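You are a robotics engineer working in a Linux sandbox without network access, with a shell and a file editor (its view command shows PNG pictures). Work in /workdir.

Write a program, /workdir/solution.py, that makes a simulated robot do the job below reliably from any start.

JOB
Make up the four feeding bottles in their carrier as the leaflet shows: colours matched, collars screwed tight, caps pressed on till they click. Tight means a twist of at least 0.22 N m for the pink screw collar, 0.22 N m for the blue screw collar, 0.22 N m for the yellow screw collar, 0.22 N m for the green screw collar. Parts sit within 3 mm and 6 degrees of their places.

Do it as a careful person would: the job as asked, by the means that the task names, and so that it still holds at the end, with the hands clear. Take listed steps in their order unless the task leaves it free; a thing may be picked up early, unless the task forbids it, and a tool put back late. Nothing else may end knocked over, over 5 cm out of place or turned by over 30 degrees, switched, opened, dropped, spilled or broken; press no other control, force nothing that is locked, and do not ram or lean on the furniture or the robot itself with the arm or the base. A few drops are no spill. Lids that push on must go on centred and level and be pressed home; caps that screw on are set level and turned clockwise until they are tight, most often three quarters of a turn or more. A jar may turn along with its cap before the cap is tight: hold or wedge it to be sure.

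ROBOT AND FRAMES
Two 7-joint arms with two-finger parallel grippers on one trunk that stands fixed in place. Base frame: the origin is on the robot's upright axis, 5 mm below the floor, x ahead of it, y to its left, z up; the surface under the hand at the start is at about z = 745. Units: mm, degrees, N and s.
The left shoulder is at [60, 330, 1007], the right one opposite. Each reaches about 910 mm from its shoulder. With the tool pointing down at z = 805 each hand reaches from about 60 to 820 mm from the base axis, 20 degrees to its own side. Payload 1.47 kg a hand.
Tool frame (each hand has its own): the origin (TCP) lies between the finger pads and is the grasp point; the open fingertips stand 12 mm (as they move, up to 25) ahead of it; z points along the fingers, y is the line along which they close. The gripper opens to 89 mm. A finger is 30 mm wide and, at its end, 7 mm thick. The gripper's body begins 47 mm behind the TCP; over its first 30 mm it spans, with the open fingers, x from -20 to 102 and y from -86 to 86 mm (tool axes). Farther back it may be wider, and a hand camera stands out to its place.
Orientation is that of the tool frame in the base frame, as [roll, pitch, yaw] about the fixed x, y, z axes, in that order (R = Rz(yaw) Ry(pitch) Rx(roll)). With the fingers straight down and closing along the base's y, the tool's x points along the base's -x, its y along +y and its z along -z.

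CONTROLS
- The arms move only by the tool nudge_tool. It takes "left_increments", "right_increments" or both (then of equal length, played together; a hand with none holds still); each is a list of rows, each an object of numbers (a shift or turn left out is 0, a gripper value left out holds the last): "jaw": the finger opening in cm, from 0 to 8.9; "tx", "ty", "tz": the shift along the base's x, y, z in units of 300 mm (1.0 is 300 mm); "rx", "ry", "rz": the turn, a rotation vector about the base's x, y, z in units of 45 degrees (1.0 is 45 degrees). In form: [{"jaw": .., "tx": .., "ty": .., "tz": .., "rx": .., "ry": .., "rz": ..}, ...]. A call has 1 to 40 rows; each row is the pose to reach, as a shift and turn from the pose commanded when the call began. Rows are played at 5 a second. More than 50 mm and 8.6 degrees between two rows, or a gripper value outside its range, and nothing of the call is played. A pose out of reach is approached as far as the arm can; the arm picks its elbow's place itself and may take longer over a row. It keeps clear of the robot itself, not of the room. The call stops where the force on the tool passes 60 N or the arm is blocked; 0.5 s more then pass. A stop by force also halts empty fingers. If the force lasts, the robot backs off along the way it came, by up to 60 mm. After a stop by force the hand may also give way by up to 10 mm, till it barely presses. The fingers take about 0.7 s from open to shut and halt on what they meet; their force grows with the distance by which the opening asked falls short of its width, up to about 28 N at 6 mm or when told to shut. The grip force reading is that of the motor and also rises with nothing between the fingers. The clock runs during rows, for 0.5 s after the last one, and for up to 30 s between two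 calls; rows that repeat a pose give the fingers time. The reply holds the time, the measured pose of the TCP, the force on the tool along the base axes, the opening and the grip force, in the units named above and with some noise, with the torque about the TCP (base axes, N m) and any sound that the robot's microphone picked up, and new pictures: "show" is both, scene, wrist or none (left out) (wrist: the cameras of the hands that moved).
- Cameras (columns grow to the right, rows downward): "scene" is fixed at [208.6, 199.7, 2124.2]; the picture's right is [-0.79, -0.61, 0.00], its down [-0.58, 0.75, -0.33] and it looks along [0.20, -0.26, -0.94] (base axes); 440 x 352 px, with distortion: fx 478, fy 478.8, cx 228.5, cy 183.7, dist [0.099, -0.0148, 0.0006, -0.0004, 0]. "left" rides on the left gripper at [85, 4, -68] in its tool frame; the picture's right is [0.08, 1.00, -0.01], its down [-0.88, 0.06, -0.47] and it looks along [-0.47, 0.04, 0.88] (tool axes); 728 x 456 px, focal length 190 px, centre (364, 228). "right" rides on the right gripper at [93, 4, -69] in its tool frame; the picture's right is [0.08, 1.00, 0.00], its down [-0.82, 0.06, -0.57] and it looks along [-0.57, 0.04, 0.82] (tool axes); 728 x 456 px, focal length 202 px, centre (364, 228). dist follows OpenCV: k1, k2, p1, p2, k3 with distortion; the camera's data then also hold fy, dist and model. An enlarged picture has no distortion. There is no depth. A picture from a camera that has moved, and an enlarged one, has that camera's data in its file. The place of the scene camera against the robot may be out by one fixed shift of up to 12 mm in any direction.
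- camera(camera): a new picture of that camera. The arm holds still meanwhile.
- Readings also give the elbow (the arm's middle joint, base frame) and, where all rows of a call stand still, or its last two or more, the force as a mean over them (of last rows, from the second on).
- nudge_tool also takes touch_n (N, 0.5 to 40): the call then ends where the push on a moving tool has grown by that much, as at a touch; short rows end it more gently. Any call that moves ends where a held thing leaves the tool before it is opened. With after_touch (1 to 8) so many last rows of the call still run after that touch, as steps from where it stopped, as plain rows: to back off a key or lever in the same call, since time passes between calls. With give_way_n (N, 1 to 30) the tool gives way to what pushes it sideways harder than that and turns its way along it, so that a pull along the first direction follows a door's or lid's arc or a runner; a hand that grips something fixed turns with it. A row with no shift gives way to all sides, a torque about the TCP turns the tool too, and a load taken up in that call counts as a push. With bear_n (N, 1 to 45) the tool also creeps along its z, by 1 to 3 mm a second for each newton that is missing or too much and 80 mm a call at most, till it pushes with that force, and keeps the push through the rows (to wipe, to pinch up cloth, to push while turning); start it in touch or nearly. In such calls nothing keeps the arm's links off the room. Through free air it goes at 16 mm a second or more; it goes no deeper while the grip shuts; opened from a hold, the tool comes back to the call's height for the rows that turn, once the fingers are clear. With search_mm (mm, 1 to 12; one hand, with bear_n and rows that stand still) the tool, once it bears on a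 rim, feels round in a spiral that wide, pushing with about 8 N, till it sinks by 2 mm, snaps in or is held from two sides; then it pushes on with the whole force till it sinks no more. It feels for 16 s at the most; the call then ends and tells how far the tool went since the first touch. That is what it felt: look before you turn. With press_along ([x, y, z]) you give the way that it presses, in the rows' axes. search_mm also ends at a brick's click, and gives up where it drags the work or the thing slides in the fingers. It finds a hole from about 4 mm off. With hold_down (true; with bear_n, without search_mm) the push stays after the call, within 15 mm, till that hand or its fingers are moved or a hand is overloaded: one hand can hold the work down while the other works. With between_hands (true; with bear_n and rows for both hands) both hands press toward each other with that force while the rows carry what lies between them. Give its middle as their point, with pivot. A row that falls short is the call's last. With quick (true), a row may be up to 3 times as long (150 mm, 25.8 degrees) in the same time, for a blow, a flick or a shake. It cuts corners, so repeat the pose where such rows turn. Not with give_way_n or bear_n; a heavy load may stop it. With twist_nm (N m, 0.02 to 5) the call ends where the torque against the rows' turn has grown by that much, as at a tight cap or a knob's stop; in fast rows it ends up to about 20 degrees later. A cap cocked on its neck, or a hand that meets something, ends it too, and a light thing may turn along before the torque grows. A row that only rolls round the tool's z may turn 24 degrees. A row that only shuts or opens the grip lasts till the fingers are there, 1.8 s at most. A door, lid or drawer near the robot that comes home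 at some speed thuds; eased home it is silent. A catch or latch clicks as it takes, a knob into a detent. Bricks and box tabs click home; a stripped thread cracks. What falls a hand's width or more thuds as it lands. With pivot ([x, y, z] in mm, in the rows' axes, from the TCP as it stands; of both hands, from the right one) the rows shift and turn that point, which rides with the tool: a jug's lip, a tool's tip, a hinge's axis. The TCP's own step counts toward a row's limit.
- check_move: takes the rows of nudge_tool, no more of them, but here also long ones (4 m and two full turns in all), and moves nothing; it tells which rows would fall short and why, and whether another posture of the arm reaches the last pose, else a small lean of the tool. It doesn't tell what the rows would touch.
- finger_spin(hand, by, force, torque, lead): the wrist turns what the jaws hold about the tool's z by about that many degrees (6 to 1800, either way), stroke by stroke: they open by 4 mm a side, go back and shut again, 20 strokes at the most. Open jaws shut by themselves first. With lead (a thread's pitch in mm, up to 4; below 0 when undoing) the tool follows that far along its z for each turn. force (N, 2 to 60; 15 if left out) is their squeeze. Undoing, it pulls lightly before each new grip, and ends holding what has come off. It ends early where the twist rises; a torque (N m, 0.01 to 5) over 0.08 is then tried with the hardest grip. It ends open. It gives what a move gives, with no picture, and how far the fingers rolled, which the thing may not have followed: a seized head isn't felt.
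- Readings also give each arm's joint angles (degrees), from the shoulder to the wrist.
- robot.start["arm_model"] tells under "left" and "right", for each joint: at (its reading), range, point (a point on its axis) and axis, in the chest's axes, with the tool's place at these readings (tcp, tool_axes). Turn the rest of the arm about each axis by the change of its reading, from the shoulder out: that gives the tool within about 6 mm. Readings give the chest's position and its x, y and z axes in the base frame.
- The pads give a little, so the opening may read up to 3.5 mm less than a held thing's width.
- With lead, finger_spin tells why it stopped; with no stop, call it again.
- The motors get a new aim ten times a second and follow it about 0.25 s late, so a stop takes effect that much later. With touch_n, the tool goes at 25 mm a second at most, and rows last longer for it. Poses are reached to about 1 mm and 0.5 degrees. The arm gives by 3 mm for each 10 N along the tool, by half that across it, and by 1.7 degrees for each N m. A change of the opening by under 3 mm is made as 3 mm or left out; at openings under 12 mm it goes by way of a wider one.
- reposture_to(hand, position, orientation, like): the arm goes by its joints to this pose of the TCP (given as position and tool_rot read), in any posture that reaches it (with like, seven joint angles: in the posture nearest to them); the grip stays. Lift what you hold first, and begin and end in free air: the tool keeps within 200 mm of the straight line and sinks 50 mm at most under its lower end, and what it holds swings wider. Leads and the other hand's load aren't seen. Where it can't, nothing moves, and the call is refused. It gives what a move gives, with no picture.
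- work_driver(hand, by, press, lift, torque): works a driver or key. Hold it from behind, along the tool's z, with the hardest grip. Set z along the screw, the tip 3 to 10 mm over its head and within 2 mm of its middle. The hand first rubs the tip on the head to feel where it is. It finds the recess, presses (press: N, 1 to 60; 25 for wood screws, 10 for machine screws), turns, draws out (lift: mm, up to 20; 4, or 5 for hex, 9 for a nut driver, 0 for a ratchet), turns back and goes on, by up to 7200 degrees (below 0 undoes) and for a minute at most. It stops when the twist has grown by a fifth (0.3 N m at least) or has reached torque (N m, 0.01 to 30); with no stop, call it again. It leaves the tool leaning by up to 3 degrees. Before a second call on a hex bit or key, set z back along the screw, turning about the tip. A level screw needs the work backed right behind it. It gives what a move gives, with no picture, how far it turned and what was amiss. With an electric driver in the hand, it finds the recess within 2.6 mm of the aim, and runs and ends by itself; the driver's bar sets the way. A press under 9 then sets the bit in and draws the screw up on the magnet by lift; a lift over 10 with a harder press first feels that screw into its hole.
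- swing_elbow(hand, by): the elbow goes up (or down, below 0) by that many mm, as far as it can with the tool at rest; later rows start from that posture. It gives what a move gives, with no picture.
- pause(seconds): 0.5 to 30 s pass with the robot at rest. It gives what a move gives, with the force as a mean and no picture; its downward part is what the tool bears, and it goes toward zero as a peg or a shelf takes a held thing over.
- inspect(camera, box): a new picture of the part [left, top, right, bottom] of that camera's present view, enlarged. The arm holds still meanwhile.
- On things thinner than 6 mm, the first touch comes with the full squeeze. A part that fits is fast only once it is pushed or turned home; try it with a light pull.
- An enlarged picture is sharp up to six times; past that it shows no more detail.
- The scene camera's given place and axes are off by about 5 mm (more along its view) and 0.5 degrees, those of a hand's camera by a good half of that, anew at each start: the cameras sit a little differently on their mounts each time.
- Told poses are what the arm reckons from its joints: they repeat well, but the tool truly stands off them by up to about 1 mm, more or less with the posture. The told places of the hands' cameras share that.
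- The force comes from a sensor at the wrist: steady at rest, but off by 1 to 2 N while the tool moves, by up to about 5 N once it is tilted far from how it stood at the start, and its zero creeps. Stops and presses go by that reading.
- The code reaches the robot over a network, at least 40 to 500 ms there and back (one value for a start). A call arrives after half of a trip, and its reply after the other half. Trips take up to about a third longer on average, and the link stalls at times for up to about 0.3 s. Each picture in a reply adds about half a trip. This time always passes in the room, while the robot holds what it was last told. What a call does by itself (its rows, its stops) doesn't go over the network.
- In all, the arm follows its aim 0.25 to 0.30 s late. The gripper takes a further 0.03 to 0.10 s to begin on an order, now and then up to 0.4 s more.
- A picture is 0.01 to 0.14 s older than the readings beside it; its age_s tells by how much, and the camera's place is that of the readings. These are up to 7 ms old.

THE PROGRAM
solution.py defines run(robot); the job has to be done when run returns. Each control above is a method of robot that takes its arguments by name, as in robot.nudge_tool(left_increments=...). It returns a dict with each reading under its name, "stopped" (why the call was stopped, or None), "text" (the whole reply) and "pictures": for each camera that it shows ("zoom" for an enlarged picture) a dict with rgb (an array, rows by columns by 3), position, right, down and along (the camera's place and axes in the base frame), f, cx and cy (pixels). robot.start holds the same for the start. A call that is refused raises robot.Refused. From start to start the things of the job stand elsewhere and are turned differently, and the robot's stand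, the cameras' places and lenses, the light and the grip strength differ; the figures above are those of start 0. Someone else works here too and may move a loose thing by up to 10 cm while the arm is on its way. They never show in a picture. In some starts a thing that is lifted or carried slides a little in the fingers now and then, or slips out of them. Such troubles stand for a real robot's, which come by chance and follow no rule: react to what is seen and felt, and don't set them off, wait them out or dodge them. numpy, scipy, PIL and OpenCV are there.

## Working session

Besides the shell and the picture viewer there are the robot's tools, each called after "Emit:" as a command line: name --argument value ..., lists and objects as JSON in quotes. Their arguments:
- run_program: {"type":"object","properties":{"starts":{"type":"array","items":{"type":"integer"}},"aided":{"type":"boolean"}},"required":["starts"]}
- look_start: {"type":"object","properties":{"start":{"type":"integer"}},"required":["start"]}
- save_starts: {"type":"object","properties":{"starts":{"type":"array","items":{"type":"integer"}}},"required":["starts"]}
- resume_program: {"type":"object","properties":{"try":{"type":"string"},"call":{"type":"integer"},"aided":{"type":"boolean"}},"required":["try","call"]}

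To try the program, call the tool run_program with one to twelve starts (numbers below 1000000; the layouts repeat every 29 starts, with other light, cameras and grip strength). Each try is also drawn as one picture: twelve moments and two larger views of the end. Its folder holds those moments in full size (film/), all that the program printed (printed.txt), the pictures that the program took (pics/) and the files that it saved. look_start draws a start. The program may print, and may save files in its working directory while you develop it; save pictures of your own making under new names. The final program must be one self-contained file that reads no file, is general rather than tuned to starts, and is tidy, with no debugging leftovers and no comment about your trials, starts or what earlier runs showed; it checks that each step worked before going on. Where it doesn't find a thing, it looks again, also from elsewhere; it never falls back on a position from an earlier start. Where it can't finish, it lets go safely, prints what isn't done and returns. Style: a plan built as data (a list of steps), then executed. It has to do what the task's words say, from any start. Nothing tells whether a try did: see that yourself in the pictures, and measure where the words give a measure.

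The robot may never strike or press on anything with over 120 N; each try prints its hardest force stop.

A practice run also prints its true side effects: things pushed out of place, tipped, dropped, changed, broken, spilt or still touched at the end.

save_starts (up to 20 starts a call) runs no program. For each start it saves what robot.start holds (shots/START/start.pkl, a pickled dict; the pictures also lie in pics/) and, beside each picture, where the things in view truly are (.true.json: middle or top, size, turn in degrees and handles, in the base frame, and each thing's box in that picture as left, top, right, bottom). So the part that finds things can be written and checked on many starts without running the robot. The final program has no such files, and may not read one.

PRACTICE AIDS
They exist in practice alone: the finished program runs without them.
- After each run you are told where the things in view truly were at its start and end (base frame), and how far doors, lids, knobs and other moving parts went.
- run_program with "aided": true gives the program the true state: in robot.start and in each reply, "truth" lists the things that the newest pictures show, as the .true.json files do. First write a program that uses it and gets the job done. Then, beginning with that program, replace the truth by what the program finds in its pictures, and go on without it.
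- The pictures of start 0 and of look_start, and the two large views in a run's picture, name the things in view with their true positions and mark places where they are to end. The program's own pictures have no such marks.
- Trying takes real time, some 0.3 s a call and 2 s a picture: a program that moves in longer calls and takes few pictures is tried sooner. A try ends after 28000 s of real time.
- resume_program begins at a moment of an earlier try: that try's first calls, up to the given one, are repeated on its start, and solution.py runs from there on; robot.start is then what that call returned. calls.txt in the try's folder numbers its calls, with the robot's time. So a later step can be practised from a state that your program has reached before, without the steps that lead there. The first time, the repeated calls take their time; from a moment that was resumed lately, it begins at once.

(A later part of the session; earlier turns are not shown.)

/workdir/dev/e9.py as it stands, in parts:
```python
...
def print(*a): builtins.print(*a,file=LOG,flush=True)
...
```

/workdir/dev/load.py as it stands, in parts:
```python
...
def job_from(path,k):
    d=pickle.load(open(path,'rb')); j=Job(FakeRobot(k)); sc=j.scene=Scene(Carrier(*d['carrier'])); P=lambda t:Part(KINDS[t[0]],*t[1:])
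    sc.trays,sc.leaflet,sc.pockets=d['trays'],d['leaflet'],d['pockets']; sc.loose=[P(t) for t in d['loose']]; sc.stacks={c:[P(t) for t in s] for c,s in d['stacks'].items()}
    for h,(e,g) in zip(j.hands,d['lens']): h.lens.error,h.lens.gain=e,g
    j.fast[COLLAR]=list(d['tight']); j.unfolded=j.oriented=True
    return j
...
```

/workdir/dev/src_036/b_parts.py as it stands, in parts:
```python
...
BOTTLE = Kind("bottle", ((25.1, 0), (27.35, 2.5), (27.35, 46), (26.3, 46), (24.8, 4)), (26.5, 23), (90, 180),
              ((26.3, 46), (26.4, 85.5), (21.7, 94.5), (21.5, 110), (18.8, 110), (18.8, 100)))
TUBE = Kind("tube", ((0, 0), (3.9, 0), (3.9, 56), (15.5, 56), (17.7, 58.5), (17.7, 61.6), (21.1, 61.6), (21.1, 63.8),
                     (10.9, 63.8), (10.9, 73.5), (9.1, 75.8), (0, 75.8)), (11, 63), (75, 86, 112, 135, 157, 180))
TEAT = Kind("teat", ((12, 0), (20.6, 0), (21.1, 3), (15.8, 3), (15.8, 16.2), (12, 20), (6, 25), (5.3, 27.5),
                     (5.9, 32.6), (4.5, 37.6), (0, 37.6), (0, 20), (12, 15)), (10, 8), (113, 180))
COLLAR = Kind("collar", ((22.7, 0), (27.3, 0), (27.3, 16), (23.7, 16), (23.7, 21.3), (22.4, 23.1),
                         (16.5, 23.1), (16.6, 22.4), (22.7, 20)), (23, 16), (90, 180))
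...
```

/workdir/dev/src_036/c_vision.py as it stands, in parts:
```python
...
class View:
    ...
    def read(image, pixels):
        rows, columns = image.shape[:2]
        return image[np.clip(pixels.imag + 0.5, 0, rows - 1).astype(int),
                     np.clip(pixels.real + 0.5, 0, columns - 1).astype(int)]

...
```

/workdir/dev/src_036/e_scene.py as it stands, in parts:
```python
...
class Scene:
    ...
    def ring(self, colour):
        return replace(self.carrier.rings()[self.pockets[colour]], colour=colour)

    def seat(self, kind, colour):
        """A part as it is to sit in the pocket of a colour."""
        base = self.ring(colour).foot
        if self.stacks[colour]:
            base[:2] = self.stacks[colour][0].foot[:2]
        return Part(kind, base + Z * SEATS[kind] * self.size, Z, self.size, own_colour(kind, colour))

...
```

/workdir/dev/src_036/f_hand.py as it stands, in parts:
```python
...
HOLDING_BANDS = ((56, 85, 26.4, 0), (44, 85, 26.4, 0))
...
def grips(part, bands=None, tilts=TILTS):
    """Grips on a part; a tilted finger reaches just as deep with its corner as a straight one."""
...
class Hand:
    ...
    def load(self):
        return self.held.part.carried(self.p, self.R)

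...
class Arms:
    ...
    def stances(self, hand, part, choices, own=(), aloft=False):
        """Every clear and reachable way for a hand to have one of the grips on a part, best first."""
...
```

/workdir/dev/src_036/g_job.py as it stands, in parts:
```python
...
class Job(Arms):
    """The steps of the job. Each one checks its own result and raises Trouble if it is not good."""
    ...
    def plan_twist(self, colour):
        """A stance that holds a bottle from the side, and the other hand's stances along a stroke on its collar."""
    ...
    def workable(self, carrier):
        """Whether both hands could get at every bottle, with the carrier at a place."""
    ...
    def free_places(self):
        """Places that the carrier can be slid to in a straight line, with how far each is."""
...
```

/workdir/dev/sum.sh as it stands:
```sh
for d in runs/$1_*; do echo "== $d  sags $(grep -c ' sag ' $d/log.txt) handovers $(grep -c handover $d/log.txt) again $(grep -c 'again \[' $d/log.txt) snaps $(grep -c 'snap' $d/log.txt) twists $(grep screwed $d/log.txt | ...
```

Emit:
run_program --starts '[95,121,124,130,133,117,132,139,144,153]'

```text
start 95: the program ran to its end; ended at 1740 s after 807 calls; force stops 0; side effects: none; picture: runs/036_start95/film.png
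truly, at the start (base frame, mm): bottle carrier middle [610.0, -1.0, 754.0], turned 101.0 degrees; pink feeding bottle middle [652.0, 204.0, 796.0], turned -87.0 degrees; vent tube middle [743.0, 291.0, 752.0], turned -77.0 degrees; latex teat middle [570.0, 334.0, 759.0], turned 166.0 degrees; blue feeding bottle middle [703.0, 403.0, 796.0], turned -72.0 degrees; vent tube middle [618.0, 301.0, 779.0], turned 6.0 degrees; latex teat middle [472.0, 316.0, 759.0], turned 126.0 degrees; yellow feeding bottle middle [659.0, -339.0, 796.0], turned 169.0 degrees; vent tube middle [810.0, -232.0, 750.0], turned 26.0 degrees; latex teat middle [492.0, -273.0, 759.0], turned -55.0 degrees; green feeding bottle middle [637.0, -170.0, 796.0], turned 149.0 degrees; vent tube middle [561.0, -317.0, 779.0], turned -67.0 degrees; latex teat middle [428.0, -305.0, 759.0], turned -81.0 degrees; pink screw collar middle [424.0, -228.0, 751.0], turned -124.0 degrees; teat cap middle [623.0, 372.0, 761.0], turned -94.0 degrees; blue screw collar middle [512.0, -198.0, 751.0], turned -34.0 degrees
truly, at the end (base frame, mm): bottle carrier middle [609.0, 0.0, 754.0], turned 101.0 degrees; pink feeding bottle middle [572.0, -56.0, 802.0], turned -119.0 degrees; vent tube middle [572.0, -56.0, 834.0], turned -30.0 degrees; latex teat middle [647.0, 56.0, 880.0], turned 116.0 degrees; blue feeding bottle middle [554.0, 37.0, 802.0], turned -112.0 degrees; vent tube middle [554.0, 37.0, 834.0], turned -24.0 degrees; latex teat middle [554.0, 37.0, 880.0], turned 126.0 degrees; yellow feeding bottle middle [666.0, -37.0, 802.0], turned -162.0 degrees; vent tube middle [647.0, 56.0, 834.0], turned 80.0 degrees; latex teat middle [666.0, -37.0, 880.0], turned -55.0 degrees; green feeding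 bottle middle [647.0, 56.0, 802.0], turned 173.0 degrees; vent tube middle [666.0, -37.0, 834.0], turned -27.0 degrees; latex teat middle [572.0, -56.0, 880.0], turned -52.0 degrees; pink screw collar middle [572.0, -56.0, 859.0], turned -14.0 degrees; teat cap middle [647.0, 56.0, 885.0], turned -124.0 degrees; blue screw collar middle [554.0, 37.0, 859.0], turned 95.0 degrees
All four bottles are made up.

start 121: the program ran to its end; ended at 1602 s after 804 calls; force stops 0; side effects: none; picture: runs/036_start121/film.png
truly, at the start (base frame, mm): bottle carrier middle [493.0, 119.0, 766.0], turned -81.0 degrees; pink feeding bottle middle [627.0, -248.0, 808.0], turned 73.0 degrees; vent tube middle [721.0, 490.0, 781.0], turned 17.0 degrees; latex teat middle [457.0, 430.0, 771.0], turned 65.0 degrees; blue feeding bottle middle [629.0, -78.0, 808.0], turned 24.0 degrees; vent tube middle [538.0, 370.0, 791.0], turned -160.0 degrees; latex teat middle [380.0, 408.0, 771.0], turned 62.0 degrees; yellow feeding bottle middle [583.0, 328.0, 808.0], turned 28.0 degrees; vent tube middle [735.0, -173.0, 761.0], turned -174.0 degrees; latex teat middle [496.0, -141.0, 771.0], turned 112.0 degrees; green feeding bottle middle [588.0, 521.0, 808.0], turned 45.0 degrees; vent tube middle [568.0, -201.0, 791.0], turned 91.0 degrees; latex teat middle [413.0, -181.0, 771.0], turned 70.0 degrees; pink screw collar middle [400.0, 481.0, 763.0], turned -149.0 degrees; teat cap middle [556.0, 453.0, 773.0], turned -171.0 degrees; blue screw collar middle [486.0, -46.0, 763.0], turned 6.0 degrees
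truly, at the end (base frame, mm): bottle carrier middle [494.0, 119.0, 766.0], turned -81.0 degrees; pink feeding bottle middle [533.0, 175.0, 814.0], turned 122.0 degrees; vent tube middle [456.0, 66.0, 846.0], turned -62.0 degrees; latex teat middle [533.0, 175.0, 893.0], turned 44.0 degrees; blue feeding bottle middle [549.0, 81.0, 814.0], turned 42.0 degrees; vent tube middle [549.0, 81.0, 846.0], turned 159.0 degrees; latex teat middle [440.0, 157.0, 893.0], turned 52.0 degrees; yellow feeding bottle middle [440.0, 157.0, 814.0], turned 18.0 degrees; vent tube middle [533.0, 175.0, 846.0], turned 171.0 degrees; latex teat middle [549.0, 81.0, 893.0], turned 100.0 degrees; green feeding bottle middle [455.0, 65.0, 814.0], turned -5.0 degrees; vent tube middle [440.0, 157.0, 846.0], turned -64.0 degrees; latex teat middle [455.0, 65.0, 893.0], turned 39.0 degrees; pink screw collar middle [533.0, 175.0, 871.0], turned 69.0 degrees; teat cap middle [549.0, 81.0, 897.0], turned 159.0 degrees; blue screw collar middle [549.0, 81.0, 871.0], turned -27.0 degrees
put in the vent tubes: the tube is not where it was seen
All four bottles are made up.

start 124: the program ran to its end; ended at 1721 s after 860 calls; force stops 0; side effects: none; picture: runs/036_start124/film.png
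truly, at the start (base frame, mm): bottle carrier middle [610.0, -1.0, 754.0], turned 101.0 degrees; pink feeding bottle middle [652.0, 204.0, 796.0], turned -87.0 degrees; vent tube middle [743.0, 291.0, 752.0], turned -77.0 degrees; latex teat middle [570.0, 334.0, 759.0], turned 166.0 degrees; blue feeding bottle middle [703.0, 403.0, 796.0], turned -72.0 degrees; vent tube middle [618.0, 301.0, 779.0], turned 6.0 degrees; latex teat middle [472.0, 316.0, 759.0], turned 126.0 degrees; yellow feeding bottle middle [659.0, -339.0, 796.0], turned 169.0 degrees; vent tube middle [804.0, -236.0, 750.0], turned 27.0 degrees; latex teat middle [492.0, -273.0, 759.0], turned -55.0 degrees; green feeding bottle middle [637.0, -170.0, 796.0], turned 149.0 degrees; vent tube middle [561.0, -317.0, 779.0], turned -67.0 degrees; latex teat middle [428.0, -305.0, 759.0], turned -81.0 degrees; pink screw collar middle [424.0, -228.0, 751.0], turned -124.0 degrees; teat cap middle [623.0, 372.0, 761.0], turned -94.0 degrees; blue screw collar middle [512.0, -198.0, 751.0], turned -34.0 degrees
truly, at the end (base frame, mm): bottle carrier middle [609.0, 0.0, 754.0], turned 101.0 degrees; pink feeding bottle middle [573.0, -55.0, 802.0], turned -170.0 degrees; vent tube middle [572.0, -54.0, 834.0], turned -27.0 degrees; latex teat middle [648.0, 55.0, 880.0], turned 118.0 degrees; blue feeding bottle middle [555.0, 37.0, 802.0], turned -112.0 degrees; vent tube middle [554.0, 38.0, 834.0], turned -24.0 degrees; latex teat middle [555.0, 38.0, 880.0], turned 126.0 degrees; yellow feeding bottle middle [665.0, -37.0, 802.0], turned -161.0 degrees; vent tube middle [648.0, 55.0, 834.0], turned 120.0 degrees; latex teat middle [664.0, -37.0, 880.0], turned -55.0 degrees; green feeding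 bottle middle [647.0, 55.0, 802.0], turned -180.0 degrees; vent tube middle [664.0, -37.0, 834.0], turned -38.0 degrees; latex teat middle [572.0, -54.0, 880.0], turned -63.0 degrees; pink screw collar middle [573.0, -55.0, 859.0], turned -17.0 degrees; teat cap middle [647.0, 55.0, 885.0], turned -123.0 degrees; blue screw collar middle [555.0, 37.0, 859.0], turned 85.0 degrees
stand the bottles in their pockets: the bottle is not seen in the fingers
All four bottles are made up.

start 130: the program ran to its end; ended at 1583 s after 807 calls; force stops 0; side effects: none; picture: runs/036_start130/film.png
truly, at the start (base frame, mm): bottle carrier middle [635.0, 103.0, 767.0], turned -91.0 degrees; pink feeding bottle middle [761.0, -110.0, 810.0], turned 1.0 degrees; vent tube middle [853.0, 476.0, 788.0], turned -78.0 degrees; latex teat middle [588.0, 384.0, 772.0], turned 106.0 degrees; blue feeding bottle middle [773.0, 306.0, 810.0], turned 71.0 degrees; vent tube middle [686.0, 324.0, 792.0], turned 41.0 degrees; latex teat middle [540.0, 306.0, 772.0], turned -148.0 degrees; yellow feeding bottle middle [759.0, -286.0, 810.0], turned -86.0 degrees; vent tube middle [751.0, -204.0, 768.0], turned 78.0 degrees; latex teat middle [620.0, -199.0, 772.0], turned 95.0 degrees; green feeding bottle middle [751.0, 484.0, 810.0], turned 93.0 degrees; vent tube middle [685.0, -228.0, 792.0], turned -173.0 degrees; latex teat middle [528.0, -231.0, 772.0], turned -82.0 degrees; pink screw collar middle [639.0, -96.0, 764.0], turned 137.0 degrees; teat cap middle [682.0, 403.0, 774.0], turned 122.0 degrees; blue screw collar middle [566.0, -131.0, 764.0], turned 167.0 degrees
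truly, at the end (base frame, mm): bottle carrier middle [635.0, 103.0, 767.0], turned -91.0 degrees; pink feeding bottle middle [684.0, 151.0, 816.0], turned 20.0 degrees; vent tube middle [587.0, 55.0, 849.0], turned 78.0 degrees; latex teat middle [682.0, 54.0, 896.0], turned 27.0 degrees; blue feeding bottle middle [682.0, 53.0, 816.0], turned 33.0 degrees; vent tube middle [684.0, 150.0, 849.0], turned 29.0 degrees; latex teat middle [684.0, 150.0, 896.0], turned -168.0 degrees; yellow feeding bottle middle [587.0, 151.0, 816.0], turned -47.0 degrees; vent tube middle [587.0, 152.0, 849.0], turned 141.0 degrees; latex teat middle [587.0, 152.0, 896.0], turned 96.0 degrees; green feeding bottle middle [587.0, 55.0, 816.0], turned 43.0 degrees; vent tube middle [682.0, 53.0, 849.0], turned -154.0 degrees; latex teat middle [586.0, 55.0, 896.0], turned -32.0 degrees; pink screw collar middle [684.0, 151.0, 875.0], turned 31.0 degrees; teat cap middle [682.0, 53.0, 901.0], turned 53.0 degrees; blue screw collar middle [682.0, 53.0, 875.0], turned 73.0 degrees
put in the vent tubes: the tube is not where it was seen
All four bottles are made up.

start 133: the program ran to its end; ended at 1594 s after 781 calls; force stops 0; side effects: none; picture: runs/036_start133/film.png
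truly, at the start (base frame, mm): bottle carrier middle [501.0, 12.0, 760.0], turned -95.0 degrees; pink feeding bottle middle [777.0, -273.0, 798.0], turned -61.0 degrees; vent tube middle [704.0, 339.0, 775.0], turned 16.0 degrees; latex teat middle [508.0, 296.0, 765.0], turned 157.0 degrees; blue feeding bottle middle [664.0, 367.0, 802.0], turned 52.0 degrees; vent tube middle [579.0, 227.0, 784.0], turned -45.0 degrees; latex teat middle [437.0, 260.0, 765.0], turned 134.0 degrees; yellow feeding bottle middle [609.0, -341.0, 802.0], turned -100.0 degrees; vent tube middle [597.0, -266.0, 784.0], turned 15.0 degrees; latex teat middle [476.0, -226.0, 765.0], turned 32.0 degrees; green feeding bottle middle [638.0, 167.0, 802.0], turned 178.0 degrees; vent tube middle [514.0, -297.0, 784.0], turned 14.0 degrees; latex teat middle [387.0, -256.0, 765.0], turned -73.0 degrees; pink screw collar middle [491.0, -164.0, 757.0], turned 34.0 degrees; teat cap middle [597.0, 289.0, 767.0], turned 85.0 degrees; blue screw collar middle [418.0, -183.0, 757.0], turned -79.0 degrees
truly, at the end (base frame, mm): bottle carrier middle [501.0, 12.0, 760.0], turned -95.0 degrees; pink feeding bottle middle [552.0, 54.0, 808.0], turned -22.0 degrees; vent tube middle [542.0, -38.0, 839.0], turned 55.0 degrees; latex teat middle [551.0, 55.0, 885.0], turned 76.0 degrees; blue feeding bottle middle [543.0, -38.0, 808.0], turned 38.0 degrees; vent tube middle [552.0, 54.0, 839.0], turned -65.0 degrees; latex teat middle [459.0, 63.0, 885.0], turned 104.0 degrees; yellow feeding bottle middle [459.0, 64.0, 808.0], turned -70.0 degrees; vent tube middle [459.0, 63.0, 839.0], turned 46.0 degrees; latex teat middle [450.0, -30.0, 885.0], turned 21.0 degrees; green feeding bottle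 middle [451.0, -30.0, 808.0], turned 157.0 degrees; vent tube middle [450.0, -29.0, 839.0], turned 53.0 degrees; latex teat middle [543.0, -38.0, 885.0], turned -107.0 degrees; pink screw collar middle [552.0, 54.0, 864.0], turned 142.0 degrees; teat cap middle [552.0, 54.0, 890.0], turned 36.0 degrees; blue screw collar middle [543.0, -38.0, 864.0], turned 26.0 degrees
All four bottles are made up.

start 117: the program ran to its end; ended at 1619 s after 831 calls; force stops 0; side effects: none; picture: runs/036_start117/film.png
truly, at the start (base frame, mm): bottle carrier middle [713.0, -66.0, 760.0], turned -104.0 degrees; pink feeding bottle middle [767.0, -274.0, 804.0], turned 51.0 degrees; vent tube middle [793.0, 208.0, 786.0], turned 43.0 degrees; latex teat middle [675.0, 219.0, 766.0], turned 99.0 degrees; blue feeding bottle middle [839.0, 289.0, 804.0], turned -35.0 degrees; vent tube middle [707.0, 170.0, 786.0], turned -52.0 degrees; latex teat middle [592.0, 211.0, 766.0], turned 118.0 degrees; yellow feeding bottle middle [695.0, -458.0, 804.0], turned -3.0 degrees; vent tube middle [760.0, -368.0, 760.0], turned -177.0 degrees; latex teat middle [586.0, -343.0, 766.0], turned 70.0 degrees; green feeding bottle middle [775.0, 94.0, 804.0], turned -65.0 degrees; vent tube middle [650.0, -371.0, 786.0], turned 43.0 degrees; latex teat middle [517.0, -348.0, 766.0], turned 33.0 degrees; pink screw collar middle [527.0, -259.0, 758.0], turned 3.0 degrees; teat cap middle [738.0, 242.0, 767.0], turned 123.0 degrees; blue screw collar middle [620.0, -233.0, 758.0], turned -109.0 degrees
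truly, at the end (base frame, mm): bottle carrier middle [680.0, -60.0, 760.0], turned -98.0 degrees; pink feeding bottle middle [736.0, -18.0, 810.0], turned 70.0 degrees; vent tube middle [626.0, -100.0, 843.0], turned 14.0 degrees; latex teat middle [639.0, -5.0, 891.0], turned 57.0 degrees; blue feeding bottle middle [722.0, -114.0, 810.0], turned -46.0 degrees; vent tube middle [639.0, -5.0, 843.0], turned -72.0 degrees; latex teat middle [736.0, -18.0, 891.0], turned 107.0 degrees; yellow feeding bottle middle [639.0, -5.0, 810.0], turned 36.0 degrees; green feeding bottle middle [626.0, -100.0, 810.0], turned -95.0 degrees; pink screw collar middle [736.0, -18.0, 869.0], turned -117.0 degrees; teat cap middle [639.0, -5.0, 895.0], turned 104.0 degrees; blue screw collar middle [722.0, -114.0, 869.0], turned -139.0 degrees; teat cap middle [736.0, -18.0, 895.0], turned -136.0 degrees; yellow screw collar middle [639.0, -5.0, 869.0], turned 53.0 degrees; teat cap middle [722.0, -114.0, 895.0], turned 13.0 degrees; green screw collar middle [626.0, -100.0, 869.0], turned 152.0 degrees
All four bottles are made up.

start 132: the program ran to its end; ended at 1891 s after 858 calls; force stops 0; side effects: none; picture: runs/036_start132/film.png
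truly, at the start (base frame, mm): bottle carrier middle [695.0, -58.0, 752.0], turned 7.0 degrees; pink feeding bottle middle [731.0, 104.0, 794.0], turned 49.0 degrees; vent tube middle [784.0, 213.0, 752.0], turned -18.0 degrees; latex teat middle [614.0, 248.0, 757.0], turned -45.0 degrees; blue feeding bottle middle [708.0, -247.0, 794.0], turned 67.0 degrees; vent tube middle [678.0, 175.0, 776.0], turned -46.0 degrees; latex teat middle [555.0, 258.0, 757.0], turned -56.0 degrees; yellow feeding bottle middle [691.0, -403.0, 794.0], turned 104.0 degrees; vent tube middle [758.0, -321.0, 753.0], turned 81.0 degrees; latex teat middle [551.0, -329.0, 757.0], turned 23.0 degrees; green feeding bottle middle [792.0, 299.0, 794.0], turned -158.0 degrees; vent tube middle [607.0, -365.0, 776.0], turned 127.0 degrees; latex teat middle [503.0, -373.0, 757.0], turned 126.0 degrees; pink screw collar middle [556.0, -268.0, 750.0], turned 59.0 degrees; teat cap middle [720.0, 260.0, 759.0], turned -45.0 degrees; blue screw collar middle [495.0, -303.0, 750.0], turned -47.0 degrees
truly, at the end (base frame, mm): bottle carrier middle [694.0, -58.0, 752.0], turned 7.0 degrees; pink feeding bottle middle [643.0, -18.0, 800.0], turned 36.0 degrees; vent tube middle [735.0, -6.0, 831.0], turned 35.0 degrees; latex teat middle [735.0, -6.0, 877.0], turned -61.0 degrees; blue feeding bottle middle [735.0, -6.0, 800.0], turned 95.0 degrees; vent tube middle [655.0, -110.0, 831.0], turned -77.0 degrees; latex teat middle [642.0, -17.0, 877.0], turned -74.0 degrees; yellow feeding bottle middle [654.0, -110.0, 800.0], turned 134.0 degrees; vent tube middle [642.0, -18.0, 831.0], turned 150.0 degrees; latex teat middle [655.0, -110.0, 877.0], turned 103.0 degrees; green feeding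 bottle middle [747.0, -99.0, 800.0], turned 178.0 degrees; vent tube middle [746.0, -99.0, 831.0], turned 148.0 degrees; latex teat middle [746.0, -99.0, 877.0], turned 177.0 degrees; pink screw collar middle [643.0, -18.0, 856.0], turned 174.0 degrees; teat cap middle [643.0, -18.0, 881.0], turned -65.0 degrees; blue screw collar middle [735.0, -6.0, 856.0], turned 69.0 degrees
All four bottles are made up.

start 139: the program ran to its end; ended at 1606 s after 804 calls; force stops 0; side effects: none; picture: runs/036_start139/film.png
truly, at the start (base frame, mm): bottle carrier middle [707.0, 93.0, 762.0], turned 24.0 degrees; pink feeding bottle middle [700.0, 526.0, 803.0], turned 50.0 degrees; vent tube middle [691.0, 420.0, 786.0], turned 105.0 degrees; latex teat middle [584.0, 400.0, 767.0], turned -55.0 degrees; blue feeding bottle middle [757.0, -82.0, 803.0], turned 153.0 degrees; vent tube middle [656.0, 379.0, 786.0], turned -81.0 degrees; latex teat middle [509.0, 369.0, 767.0], turned -141.0 degrees; yellow feeding bottle middle [819.0, -216.0, 803.0], turned 23.0 degrees; vent tube middle [795.0, -157.0, 786.0], turned 19.0 degrees; latex teat middle [679.0, -227.0, 767.0], turned -143.0 degrees; green feeding bottle middle [727.0, 361.0, 803.0], turned 94.0 degrees; vent tube middle [749.0, -216.0, 786.0], turned 137.0 degrees; latex teat middle [640.0, -268.0, 767.0], turned -166.0 degrees; pink screw collar middle [562.0, 485.0, 760.0], turned 20.0 degrees; teat cap middle [638.0, 455.0, 769.0], turned 88.0 degrees; blue screw collar middle [514.0, 431.0, 760.0], turned 49.0 degrees
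truly, at the end (base frame, mm): bottle carrier middle [667.0, 83.0, 762.0], turned 8.0 degrees; pink feeding bottle middle [616.0, 122.0, 809.0], turned 8.0 degrees; vent tube middle [719.0, 43.0, 840.0], turned 63.0 degrees; latex teat middle [719.0, 43.0, 884.0], turned -119.0 degrees; blue feeding bottle middle [707.0, 134.0, 809.0], turned 161.0 degrees; vent tube middle [707.0, 134.0, 840.0], turned -111.0 degrees; latex teat middle [707.0, 134.0, 884.0], turned -122.0 degrees; yellow feeding bottle middle [629.0, 31.0, 809.0], turned 62.0 degrees; latex teat middle [629.0, 30.0, 884.0], turned -92.0 degrees; green feeding bottle middle [719.0, 44.0, 809.0], turned 99.0 degrees; latex teat middle [615.0, 121.0, 884.0], turned -110.0 degrees; pink screw collar middle [616.0, 122.0, 864.0], turned -145.0 degrees; teat cap middle [719.0, 44.0, 889.0], turned 58.0 degrees; blue screw collar middle [707.0, 134.0, 864.0], turned -123.0 degrees; teat cap middle [707.0, 134.0, 889.0], turned -119.0 degrees; yellow screw collar middle [629.0, 31.0, 864.0], turned -25.0 degrees
All four bottles are made up.

start 144: the program ran to its end; ended at 2019 s after 1007 calls; force stops 0; side effects: none; picture: runs/036_start144/film.png
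truly, at the start (base frame, mm): bottle carrier middle [650.0, 79.0, 764.0], turned 64.0 degrees; pink feeding bottle middle [769.0, 391.0, 803.0], turned -112.0 degrees; vent tube middle [759.0, 308.0, 787.0], turned -101.0 degrees; latex teat middle [604.0, 356.0, 769.0], turned 36.0 degrees; blue feeding bottle middle [751.0, -304.0, 803.0], turned 102.0 degrees; vent tube middle [665.0, 317.0, 787.0], turned -1.0 degrees; latex teat middle [545.0, 336.0, 769.0], turned -92.0 degrees; yellow feeding bottle middle [694.0, 239.0, 803.0], turned -27.0 degrees; vent tube middle [830.0, -240.0, 760.0], turned 3.0 degrees; latex teat middle [642.0, -224.0, 769.0], turned 81.0 degrees; green feeding bottle middle [797.0, -186.0, 803.0], turned 176.0 degrees; vent tube middle [687.0, -279.0, 787.0], turned -139.0 degrees; latex teat middle [577.0, -282.0, 769.0], turned -127.0 degrees; pink screw collar middle [596.0, -191.0, 762.0], turned -166.0 degrees; teat cap middle [679.0, 376.0, 770.0], turned 85.0 degrees; blue screw collar middle [560.0, 424.0, 762.0], turned -13.0 degrees
truly, at the end (base frame, mm): bottle carrier middle [650.0, 79.0, 764.0], turned 64.0 degrees; pink feeding bottle middle [593.0, 58.0, 808.0], turned -133.0 degrees; vent tube middle [631.0, 137.0, 837.0], turned -121.0 degrees; latex teat middle [708.0, 99.0, 879.0], turned 28.0 degrees; blue feeding bottle middle [631.0, 136.0, 808.0], turned 139.0 degrees; vent tube middle [671.0, 22.0, 837.0], turned -31.0 degrees; latex teat middle [671.0, 22.0, 879.0], turned -122.0 degrees; yellow feeding bottle middle [671.0, 22.0, 808.0], turned -36.0 degrees; vent tube middle [708.0, 99.0, 837.0], turned 61.0 degrees; latex teat middle [593.0, 58.0, 879.0], turned -169.0 degrees; green feeding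 bottle middle [707.0, 99.0, 808.0], turned -142.0 degrees; vent tube middle [593.0, 58.0, 837.0], turned -101.0 degrees; latex teat middle [631.0, 136.0, 879.0], turned -69.0 degrees; pink screw collar middle [593.0, 58.0, 860.0], turned -43.0 degrees; teat cap middle [631.0, 136.0, 883.0], turned 66.0 degrees; blue screw collar middle [631.0, 136.0, 860.0], turned 70.0 degrees
stand the bottles in their pockets: the bottle slipped out of the right hand
screw on the collars: the hands cannot both get at the green bottle
screw on the collars: the hands cannot both get at the green bottle
screw on the collars: the hands cannot both get at the green bottle
screw on the collars: the hands cannot both get at the green bottle
screw on the collars: the hands cannot both get at the green bottle
screw on the collars: the hands cannot both get at the green bottle
screw on the collars: the hands cannot both get at the green bottle
screw on the collars: the hands cannot both get at the green bottle
screw on the collars: the hands cannot both get at the green bottle
Not done: the green pocket (no cap, not screwed tight, not clicked shut)

start 153: the program ran to its end; ended at 1731 s after 851 calls; force stops 0; side effects: none; picture: runs/036_start153/film.png
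truly, at the start (base frame, mm): bottle carrier middle [610.0, -1.0, 754.0], turned 101.0 degrees; pink feeding bottle middle [652.0, 204.0, 796.0], turned -87.0 degrees; vent tube middle [741.0, 291.0, 752.0], turned -77.0 degrees; latex teat middle [570.0, 334.0, 759.0], turned 166.0 degrees; blue feeding bottle middle [703.0, 403.0, 796.0], turned -72.0 degrees; vent tube middle [618.0, 301.0, 779.0], turned 6.0 degrees; latex teat middle [472.0, 316.0, 759.0], turned 126.0 degrees; yellow feeding bottle middle [659.0, -339.0, 796.0], turned 169.0 degrees; vent tube middle [804.0, -238.0, 750.0], turned 28.0 degrees; latex teat middle [492.0, -273.0, 759.0], turned -55.0 degrees; green feeding bottle middle [637.0, -170.0, 796.0], turned 149.0 degrees; vent tube middle [561.0, -317.0, 779.0], turned -67.0 degrees; latex teat middle [428.0, -305.0, 759.0], turned -81.0 degrees; pink screw collar middle [424.0, -228.0, 751.0], turned -124.0 degrees; teat cap middle [623.0, 372.0, 761.0], turned -94.0 degrees; blue screw collar middle [512.0, -198.0, 751.0], turned -34.0 degrees
truly, at the end (base frame, mm): bottle carrier middle [610.0, 0.0, 754.0], turned 101.0 degrees; pink feeding bottle middle [574.0, -56.0, 802.0], turned -117.0 degrees; vent tube middle [573.0, -56.0, 834.0], turned -8.0 degrees; latex teat middle [649.0, 56.0, 880.0], turned 124.0 degrees; blue feeding bottle middle [555.0, 38.0, 802.0], turned -110.0 degrees; vent tube middle [555.0, 38.0, 834.0], turned -23.0 degrees; latex teat middle [555.0, 38.0, 880.0], turned 177.0 degrees; yellow feeding bottle middle [666.0, -36.0, 802.0], turned -162.0 degrees; vent tube middle [648.0, 56.0, 834.0], turned 125.0 degrees; latex teat middle [666.0, -36.0, 880.0], turned -51.0 degrees; green feeding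 bottle middle [648.0, 56.0, 802.0], turned 178.0 degrees; vent tube middle [667.0, -36.0, 834.0], turned -39.0 degrees; latex teat middle [573.0, -56.0, 880.0], turned -51.0 degrees; pink screw collar middle [574.0, -56.0, 859.0], turned -14.0 degrees; teat cap middle [648.0, 56.0, 885.0], turned -123.0 degrees; blue screw collar middle [555.0, 38.0, 859.0], turned 97.0 degrees
put on the teats: the fingers missed the teat
All four bottles are made up.
```

```bash
cd /workdir; bash dev/sum.sh 036 160 | uniq | head -70; grep "STEP\|twist \(pink\|blue\|green\|yellow\)\|TROUBLE\|screwed\|carrier again" runs/036_start144/log.txt | cut -c1-220 | sed -n '1,8p;18,60p'
```

```text
== runs/036_start117  sags 5 handovers 0 again 4 snaps 4 twists 0.74 0.54 0.62 0.62 
 145.2 slide Carrier(centre=array([713.1, -65.9, 741.9]), yaw=np.float64(-13.921275789845476), size=np.float64(1.0647251927383787), match=0.0) Carrier(centre=ar
== runs/036_start121  sags 4 handovers 2 again 6 snaps 4 twists 0.82 0.82 0.67 0.65 
 336.9    told left ['left hand out of reach, approached as far as the arm can: row 1']
 480.2 TROUBLE put in the vent tubes the tube is not where it was seen
== runs/036_start124  sags 4 handovers 1 again 2 snaps 4 twists 0.51 0.71 0.55 0.50 
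 268.9 TROUBLE stand the bottles in their pockets the bottle is not seen in the fingers
== runs/036_start130  sags 3 handovers 2 again 5 snaps 4 twists 0.73 0.90 0.64 1.16 
 335.3 TROUBLE put in the vent tubes the tube is not where it was seen
== runs/036_start132  sags 8 handovers 1 again 13 snaps 4 twists 0.52 0.64 0.56 0.63 
 462.0    told left ['left hand out of reach, approached as far as the arm can: row 1']
 479.9    told left ['left hand out of reach, approached as far as the arm can: row 1']
 491.3    told left ['left hand out of reach, approached as far as the arm can: row 1']
 738.3    told left ['stopped in row 3 (left hand): the held thing left the tool; the commanded pose is now the measured one']
== runs/036_start133  sags 3 handovers 1 again 3 snaps 4 twists 0.66 0.55 0.52 0.55 
== runs/036_start139  sags 4 handovers 0 again 4 snaps 4 twists 0.80 0.70 0.62 0.56 
 147.8 slide Carrier(centre=array([707.5,  92.3, 744.8]), yaw=np.float64(24.51676163911831), size=np.float64(0.989714510038088), match=0.0) Carrier(centre=array
== runs/036_start144  sags 19 handovers 1 again 4 snaps 3 twists 0.69 0.81 0.91 
 195.6    told right ['heard: thud', 'stopped in row 11 (right hand): the held thing left the tool; the commanded pose is now the measured one']
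 196.4 TROUBLE stand the bottles in their pockets the bottle slipped out of the right hand
 811.5 TROUBLE screw on the collars the hands cannot both get at the green bottle
 866.6 TROUBLE screw on the collars the hands cannot both get at the green bottle
1460.3 TROUBLE screw on the collars the hands cannot both get at the green bottle
1512.5 TROUBLE screw on the collars the hands cannot both get at the green bottle
1571.3 TROUBLE screw on the collars the hands cannot both get at the green bottle
1629.0 TROUBLE screw on the collars the hands cannot both get at the green bottle
1686.5 TROUBLE screw on the collars the hands cannot both get at the green bottle
1743.1 TROUBLE screw on the collars the hands cannot both get at the green bottle
1799.3 TROUBLE screw on the collars the hands cannot both get at the green bottle
== runs/036_start153  sags 2 handovers 1 again 7 snaps 4 twists 0.87 0.63 0.99 0.75 
 662.5 TROUBLE put on the teats the fingers missed the teat
== runs/036_start95  sags 1 handovers 1 again 4 snaps 4 twists 0.63 0.85 0.89 0.51 
   0.0 STEP 0 unfold the arms 0 cpu 0
  10.8 STEP 1 find the carrier and the parts 0 cpu 0
 143.3 STEP 2 have the carrier within reach 0 cpu 67
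 143.3 STEP 3 stand the bottles in their pockets 0 cpu 72
 196.4 TROUBLE stand the bottles in their pockets the bottle slipped out of the right hand
 234.4 carrier again (array([649.5,  79.5, 747.1]), np.float64(-25.937142181857535), np.float64(0.6839669465688956)) (array([649.5,  79.5, 747.1]), np.float64(-25.93679901661446), np.float64(0.6841963794048406))
 254.0 STEP 4 stand the bottles in their pockets 1 cpu 136
 352.8 STEP 5 stand the bottles in their pockets 0 cpu 141
 731.7 STEP 15 put on the teats 0 cpu 173
 772.3 STEP 16 screw on the collars 0 cpu 175
 811.5 STEP 17 screw on the collars 0 cpu 177
 811.5 TROUBLE screw on the collars the hands cannot both get at the green bottle
 847.7 carrier again (array([649.5,  80. , 747.1]), np.float64(-26.165905272637946), np.float64(0.5798076144229704)) (array([649.8,  80. , 747.1]), np.float64(-25.56074231835863), np.float64(0.5249869209192084))
 866.6 STEP 18 screw on the collars 1 cpu 192
 866.6 TROUBLE screw on the collars the hands cannot both get at the green bottle
 911.4 carrier again (array([648.5,  78.7, 747.1]), np.float64(-26.53236299404408), np.float64(0.5557321551637653)) (array([648.7,  78.9, 747.1]), np.float64(-26.64079195170862), np.float64(0.46622912182835075))
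 929.1 STEP 19 screw on the collars 2 cpu 208
 970.0 STEP 20 screw on the collars 0 cpu 210
 970.0 twist yellow 2.95 right [-0.2  1.  -0.2] [671.4  13.7 816.4] [   5.5   68.2    8.1   62.3   75.5   79.9 -129.1] turner tilt 12.00 8
1118.7 screwed yellow twist 0.69
1125.6 STEP 21 screw on the collars 0 cpu 211
1161.9 STEP 22 screw on the collars 0 cpu 213
1161.9 twist blue 2.02 right [ 0.9 -0.3 -0.1] [621.  140.  825.2] [ 62.6  67.7  -8.1  66.3 -89.8  75.2 134.1] turner tilt 0.00 12
1287.9 screwed blue twist 0.81
1294.1 STEP 23 screw on the collars 0 cpu 215
1327.0 STEP 24 screw on the collars 0 cpu 217
1327.0 twist pink 1.96 right [ 0.9 -0.5 -0.1] [583.1  63.9 825.2] [ 63.8  59.3  -7.5  81.9 -84.   82.7 140.5] turner tilt 0.00 12
1453.8 screwed pink twist 0.91
1460.3 STEP 25 screw on the collars 0 cpu 220
1460.3 TROUBLE screw on the collars the hands cannot both get at the green bottle
1494.9 carrier again (array([649.5,  79.5, 747. ]), np.float64(-25.847172787197984), np.float64(0.6264422079679469)) (array([671.7, 104.4, 747.2]), np.float64(-65.81683788411334), np.float64(0.1782933348420856))
1512.5 STEP 26 screw on the collars 1 cpu 229
1512.5 TROUBLE screw on the collars the hands cannot both get at the green bottle
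1551.5 carrier again (array([649.7,  79.6, 747. ]), np.float64(-25.830739025292722), np.float64(0.6044122624680922)) (array([604. , 131.4, 747.2]), np.float64(-63.28821570191137), np.float64(0.19147404049733296))
1571.3 STEP 27 screw on the collars 2 cpu 238
1571.3 TROUBLE screw on the collars the hands cannot both get at the green bottle
1611.3 carrier again (array([649.8,  79.7, 747. ]), np.float64(-25.934197426025758), np.float64(0.6032880979435152)) (array([624.5, 102. , 747.2]), np.float64(-69.56761420174418), np.float64(0.16144819995060675))
1629.0 STEP 28 screw on the collars 3 cpu 248
1629.0 TROUBLE screw on the collars the hands cannot both get at the green bottle
1667.8 carrier again (array([649.2,  79.1, 747.2]), np.float64(-26.14355164517771), np.float64(0.5868033114694348)) (array([638.7, 112. , 747.1]), np.float64(11.865548175502104), np.float64(0.1956477421891644))
1686.5 STEP 29 screw on the collars 4 cpu 257
1686.5 TROUBLE screw on the collars the hands cannot both get at the green bottle
1725.5 carrier again (array([649.4,  79.3, 747. ]), np.float64(-25.904308247568334), np.float64(0.6126382521760672)) (array([684.1, 110.3, 747.1]), np.float64(18.473374422670805), np.float64(0.28033901124493077))
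1743.1 STEP 30 screw on the collars 5 cpu 265
1743.1 TROUBLE screw on the collars the hands cannot both get at the green bottle
1781.9 carrier again (array([649.4,  79.6, 747. ]), np.float64(-25.92599838115134), np.float64(0.6018689602089408)) (array([604.6, 131.8, 747.2]), np.float64(-64.32502795774121), np.float64(0.18239123357122833))
1799.3 STEP 31 screw on the collars 6 cpu 274
1799.3 TROUBLE screw on the collars the hands cannot both get at the green bottle
1839.1 carrier again (array([649.6,  79.7, 747.1]), np.float64(-25.83160646488621), np.float64(0.5929554895920937)) (array([625. , 102.7, 747.2]), np.float64(-68.75348997118972), np.float64(0.15993951642236645))
1857.7 STEP 32 press on the caps 1 cpu 283
1900.6 STEP 33 press on the caps 0 cpu 286
```

View /workdir/runs/036_start144/film.png

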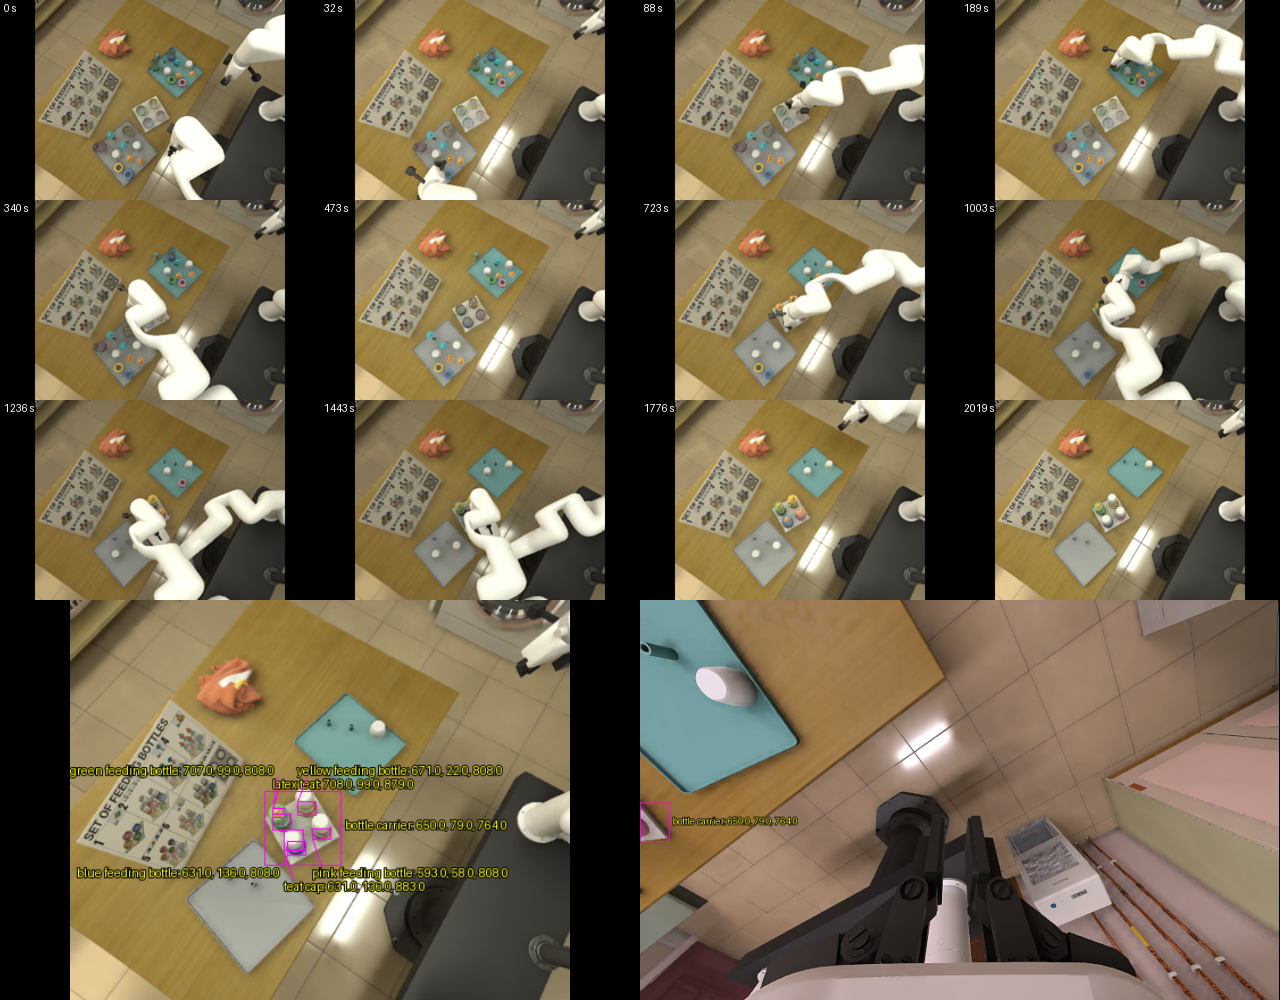

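```bash
cd /workdir && cat > /tmp/t.py <<'EOF'
exec(open('/workdir/dev/load.py').read())
def detail(j,colour):
    sc=j.scene; bottle=sc.seat(BOTTLE,colour); stack=[sc.seat(k,colour) for k in (BOTTLE,TUBE,TEAT,COLLAR)]
    for h in j.hands:
        H=j.stances(h,bottle,grips(bottle,HOLDING_BANDS,(72,80,87)),stack)
        print('   ',h.side,[(s.R[:,2].round(2).tolist(),round(s.cost,1)) for s in H[:6]],len(H))
_pt=Job.plan_twist
def pt(j,c):
    r=_pt(j,c); print(c,j.scene.ring(c).foot,r and (round(r[0],2),r[1].hand.side,r[1].R[:,2],round(r[1].cost,2),len(r[2])))
    if c=='green': detail(j,c)
    return r
Job.plan_twist=pt
j=job_from('runs/036_start144/s02.pkl',144); print(j.scene.size,j.workable(j.scene.carrier))
j=job_from('runs/036_start144/s17.pkl',144); j.plan_twist('green')
print(j.workable(j.scene.carrier))
pl=j.free_places(); print(len(pl))
EOF
OMP_NUM_THREADS=1 python3 /tmp/t.py; grep -h "twist \(pink\|blue\|green\|yellow\)" runs/0{23,24,27,31,35,36}_*/log.txt | awk '{print $4, $NF}' | sort -rn | head -24 | paste - - - - - - - -; grep -c slide runs/0{23,24,27,31,35,36}_start{28,57,115,144,16,45,103,132}/log.txt 2>/dev/null
```

```text
green [707.22  98.84 756.53] (np.float64(5.4), 'left', array([-0.17, -0.97, -0.17]), np.float64(2.67), 8)
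    left [([-0.17, -0.97, -0.17], np.float64(2.7)), ([-0.17, -0.97, -0.17], np.float64(2.7))] 2
    right [] 0
yellow [669.56  21.25 756.53] (np.float64(2.97), 'right', array([-0.17,  0.97, -0.17]), np.float64(0.82), 11)
blue [629.62 136.5  756.53] (np.float64(2.02), 'right', array([ 0.94, -0.34, -0.05]), np.float64(0.98), 12)
pink [591.97  58.9  756.53] (np.float64(1.96), 'right', array([ 0.86, -0.5 , -0.05]), np.float64(0.94), 12)
0.9375052199051187 True
green [707.13  99.5  756.53] None
    left [] 0
    right [] 0
green [707.13  99.5  756.53] None
    left [] 0
    right [] 0
False
1220
5.05 7	5.04 8	4.70 6	4.69 6	4.57 6	4.52 7	4.48 7	4.25 6
4.22 6	4.12 9	4.12 6	4.07 6	4.07 6	4.02 7	3.89 7	3.88 7
3.88 7	3.81 7	3.74 8	3.56 7	3.34 9	3.34 10	3.23 11	3.20 10
runs/027_start45/log.txt:0
runs/035_start115/log.txt:0
runs/035_start103/log.txt:0
runs/036_start144/log.txt:0
runs/036_start132/log.txt:0
```

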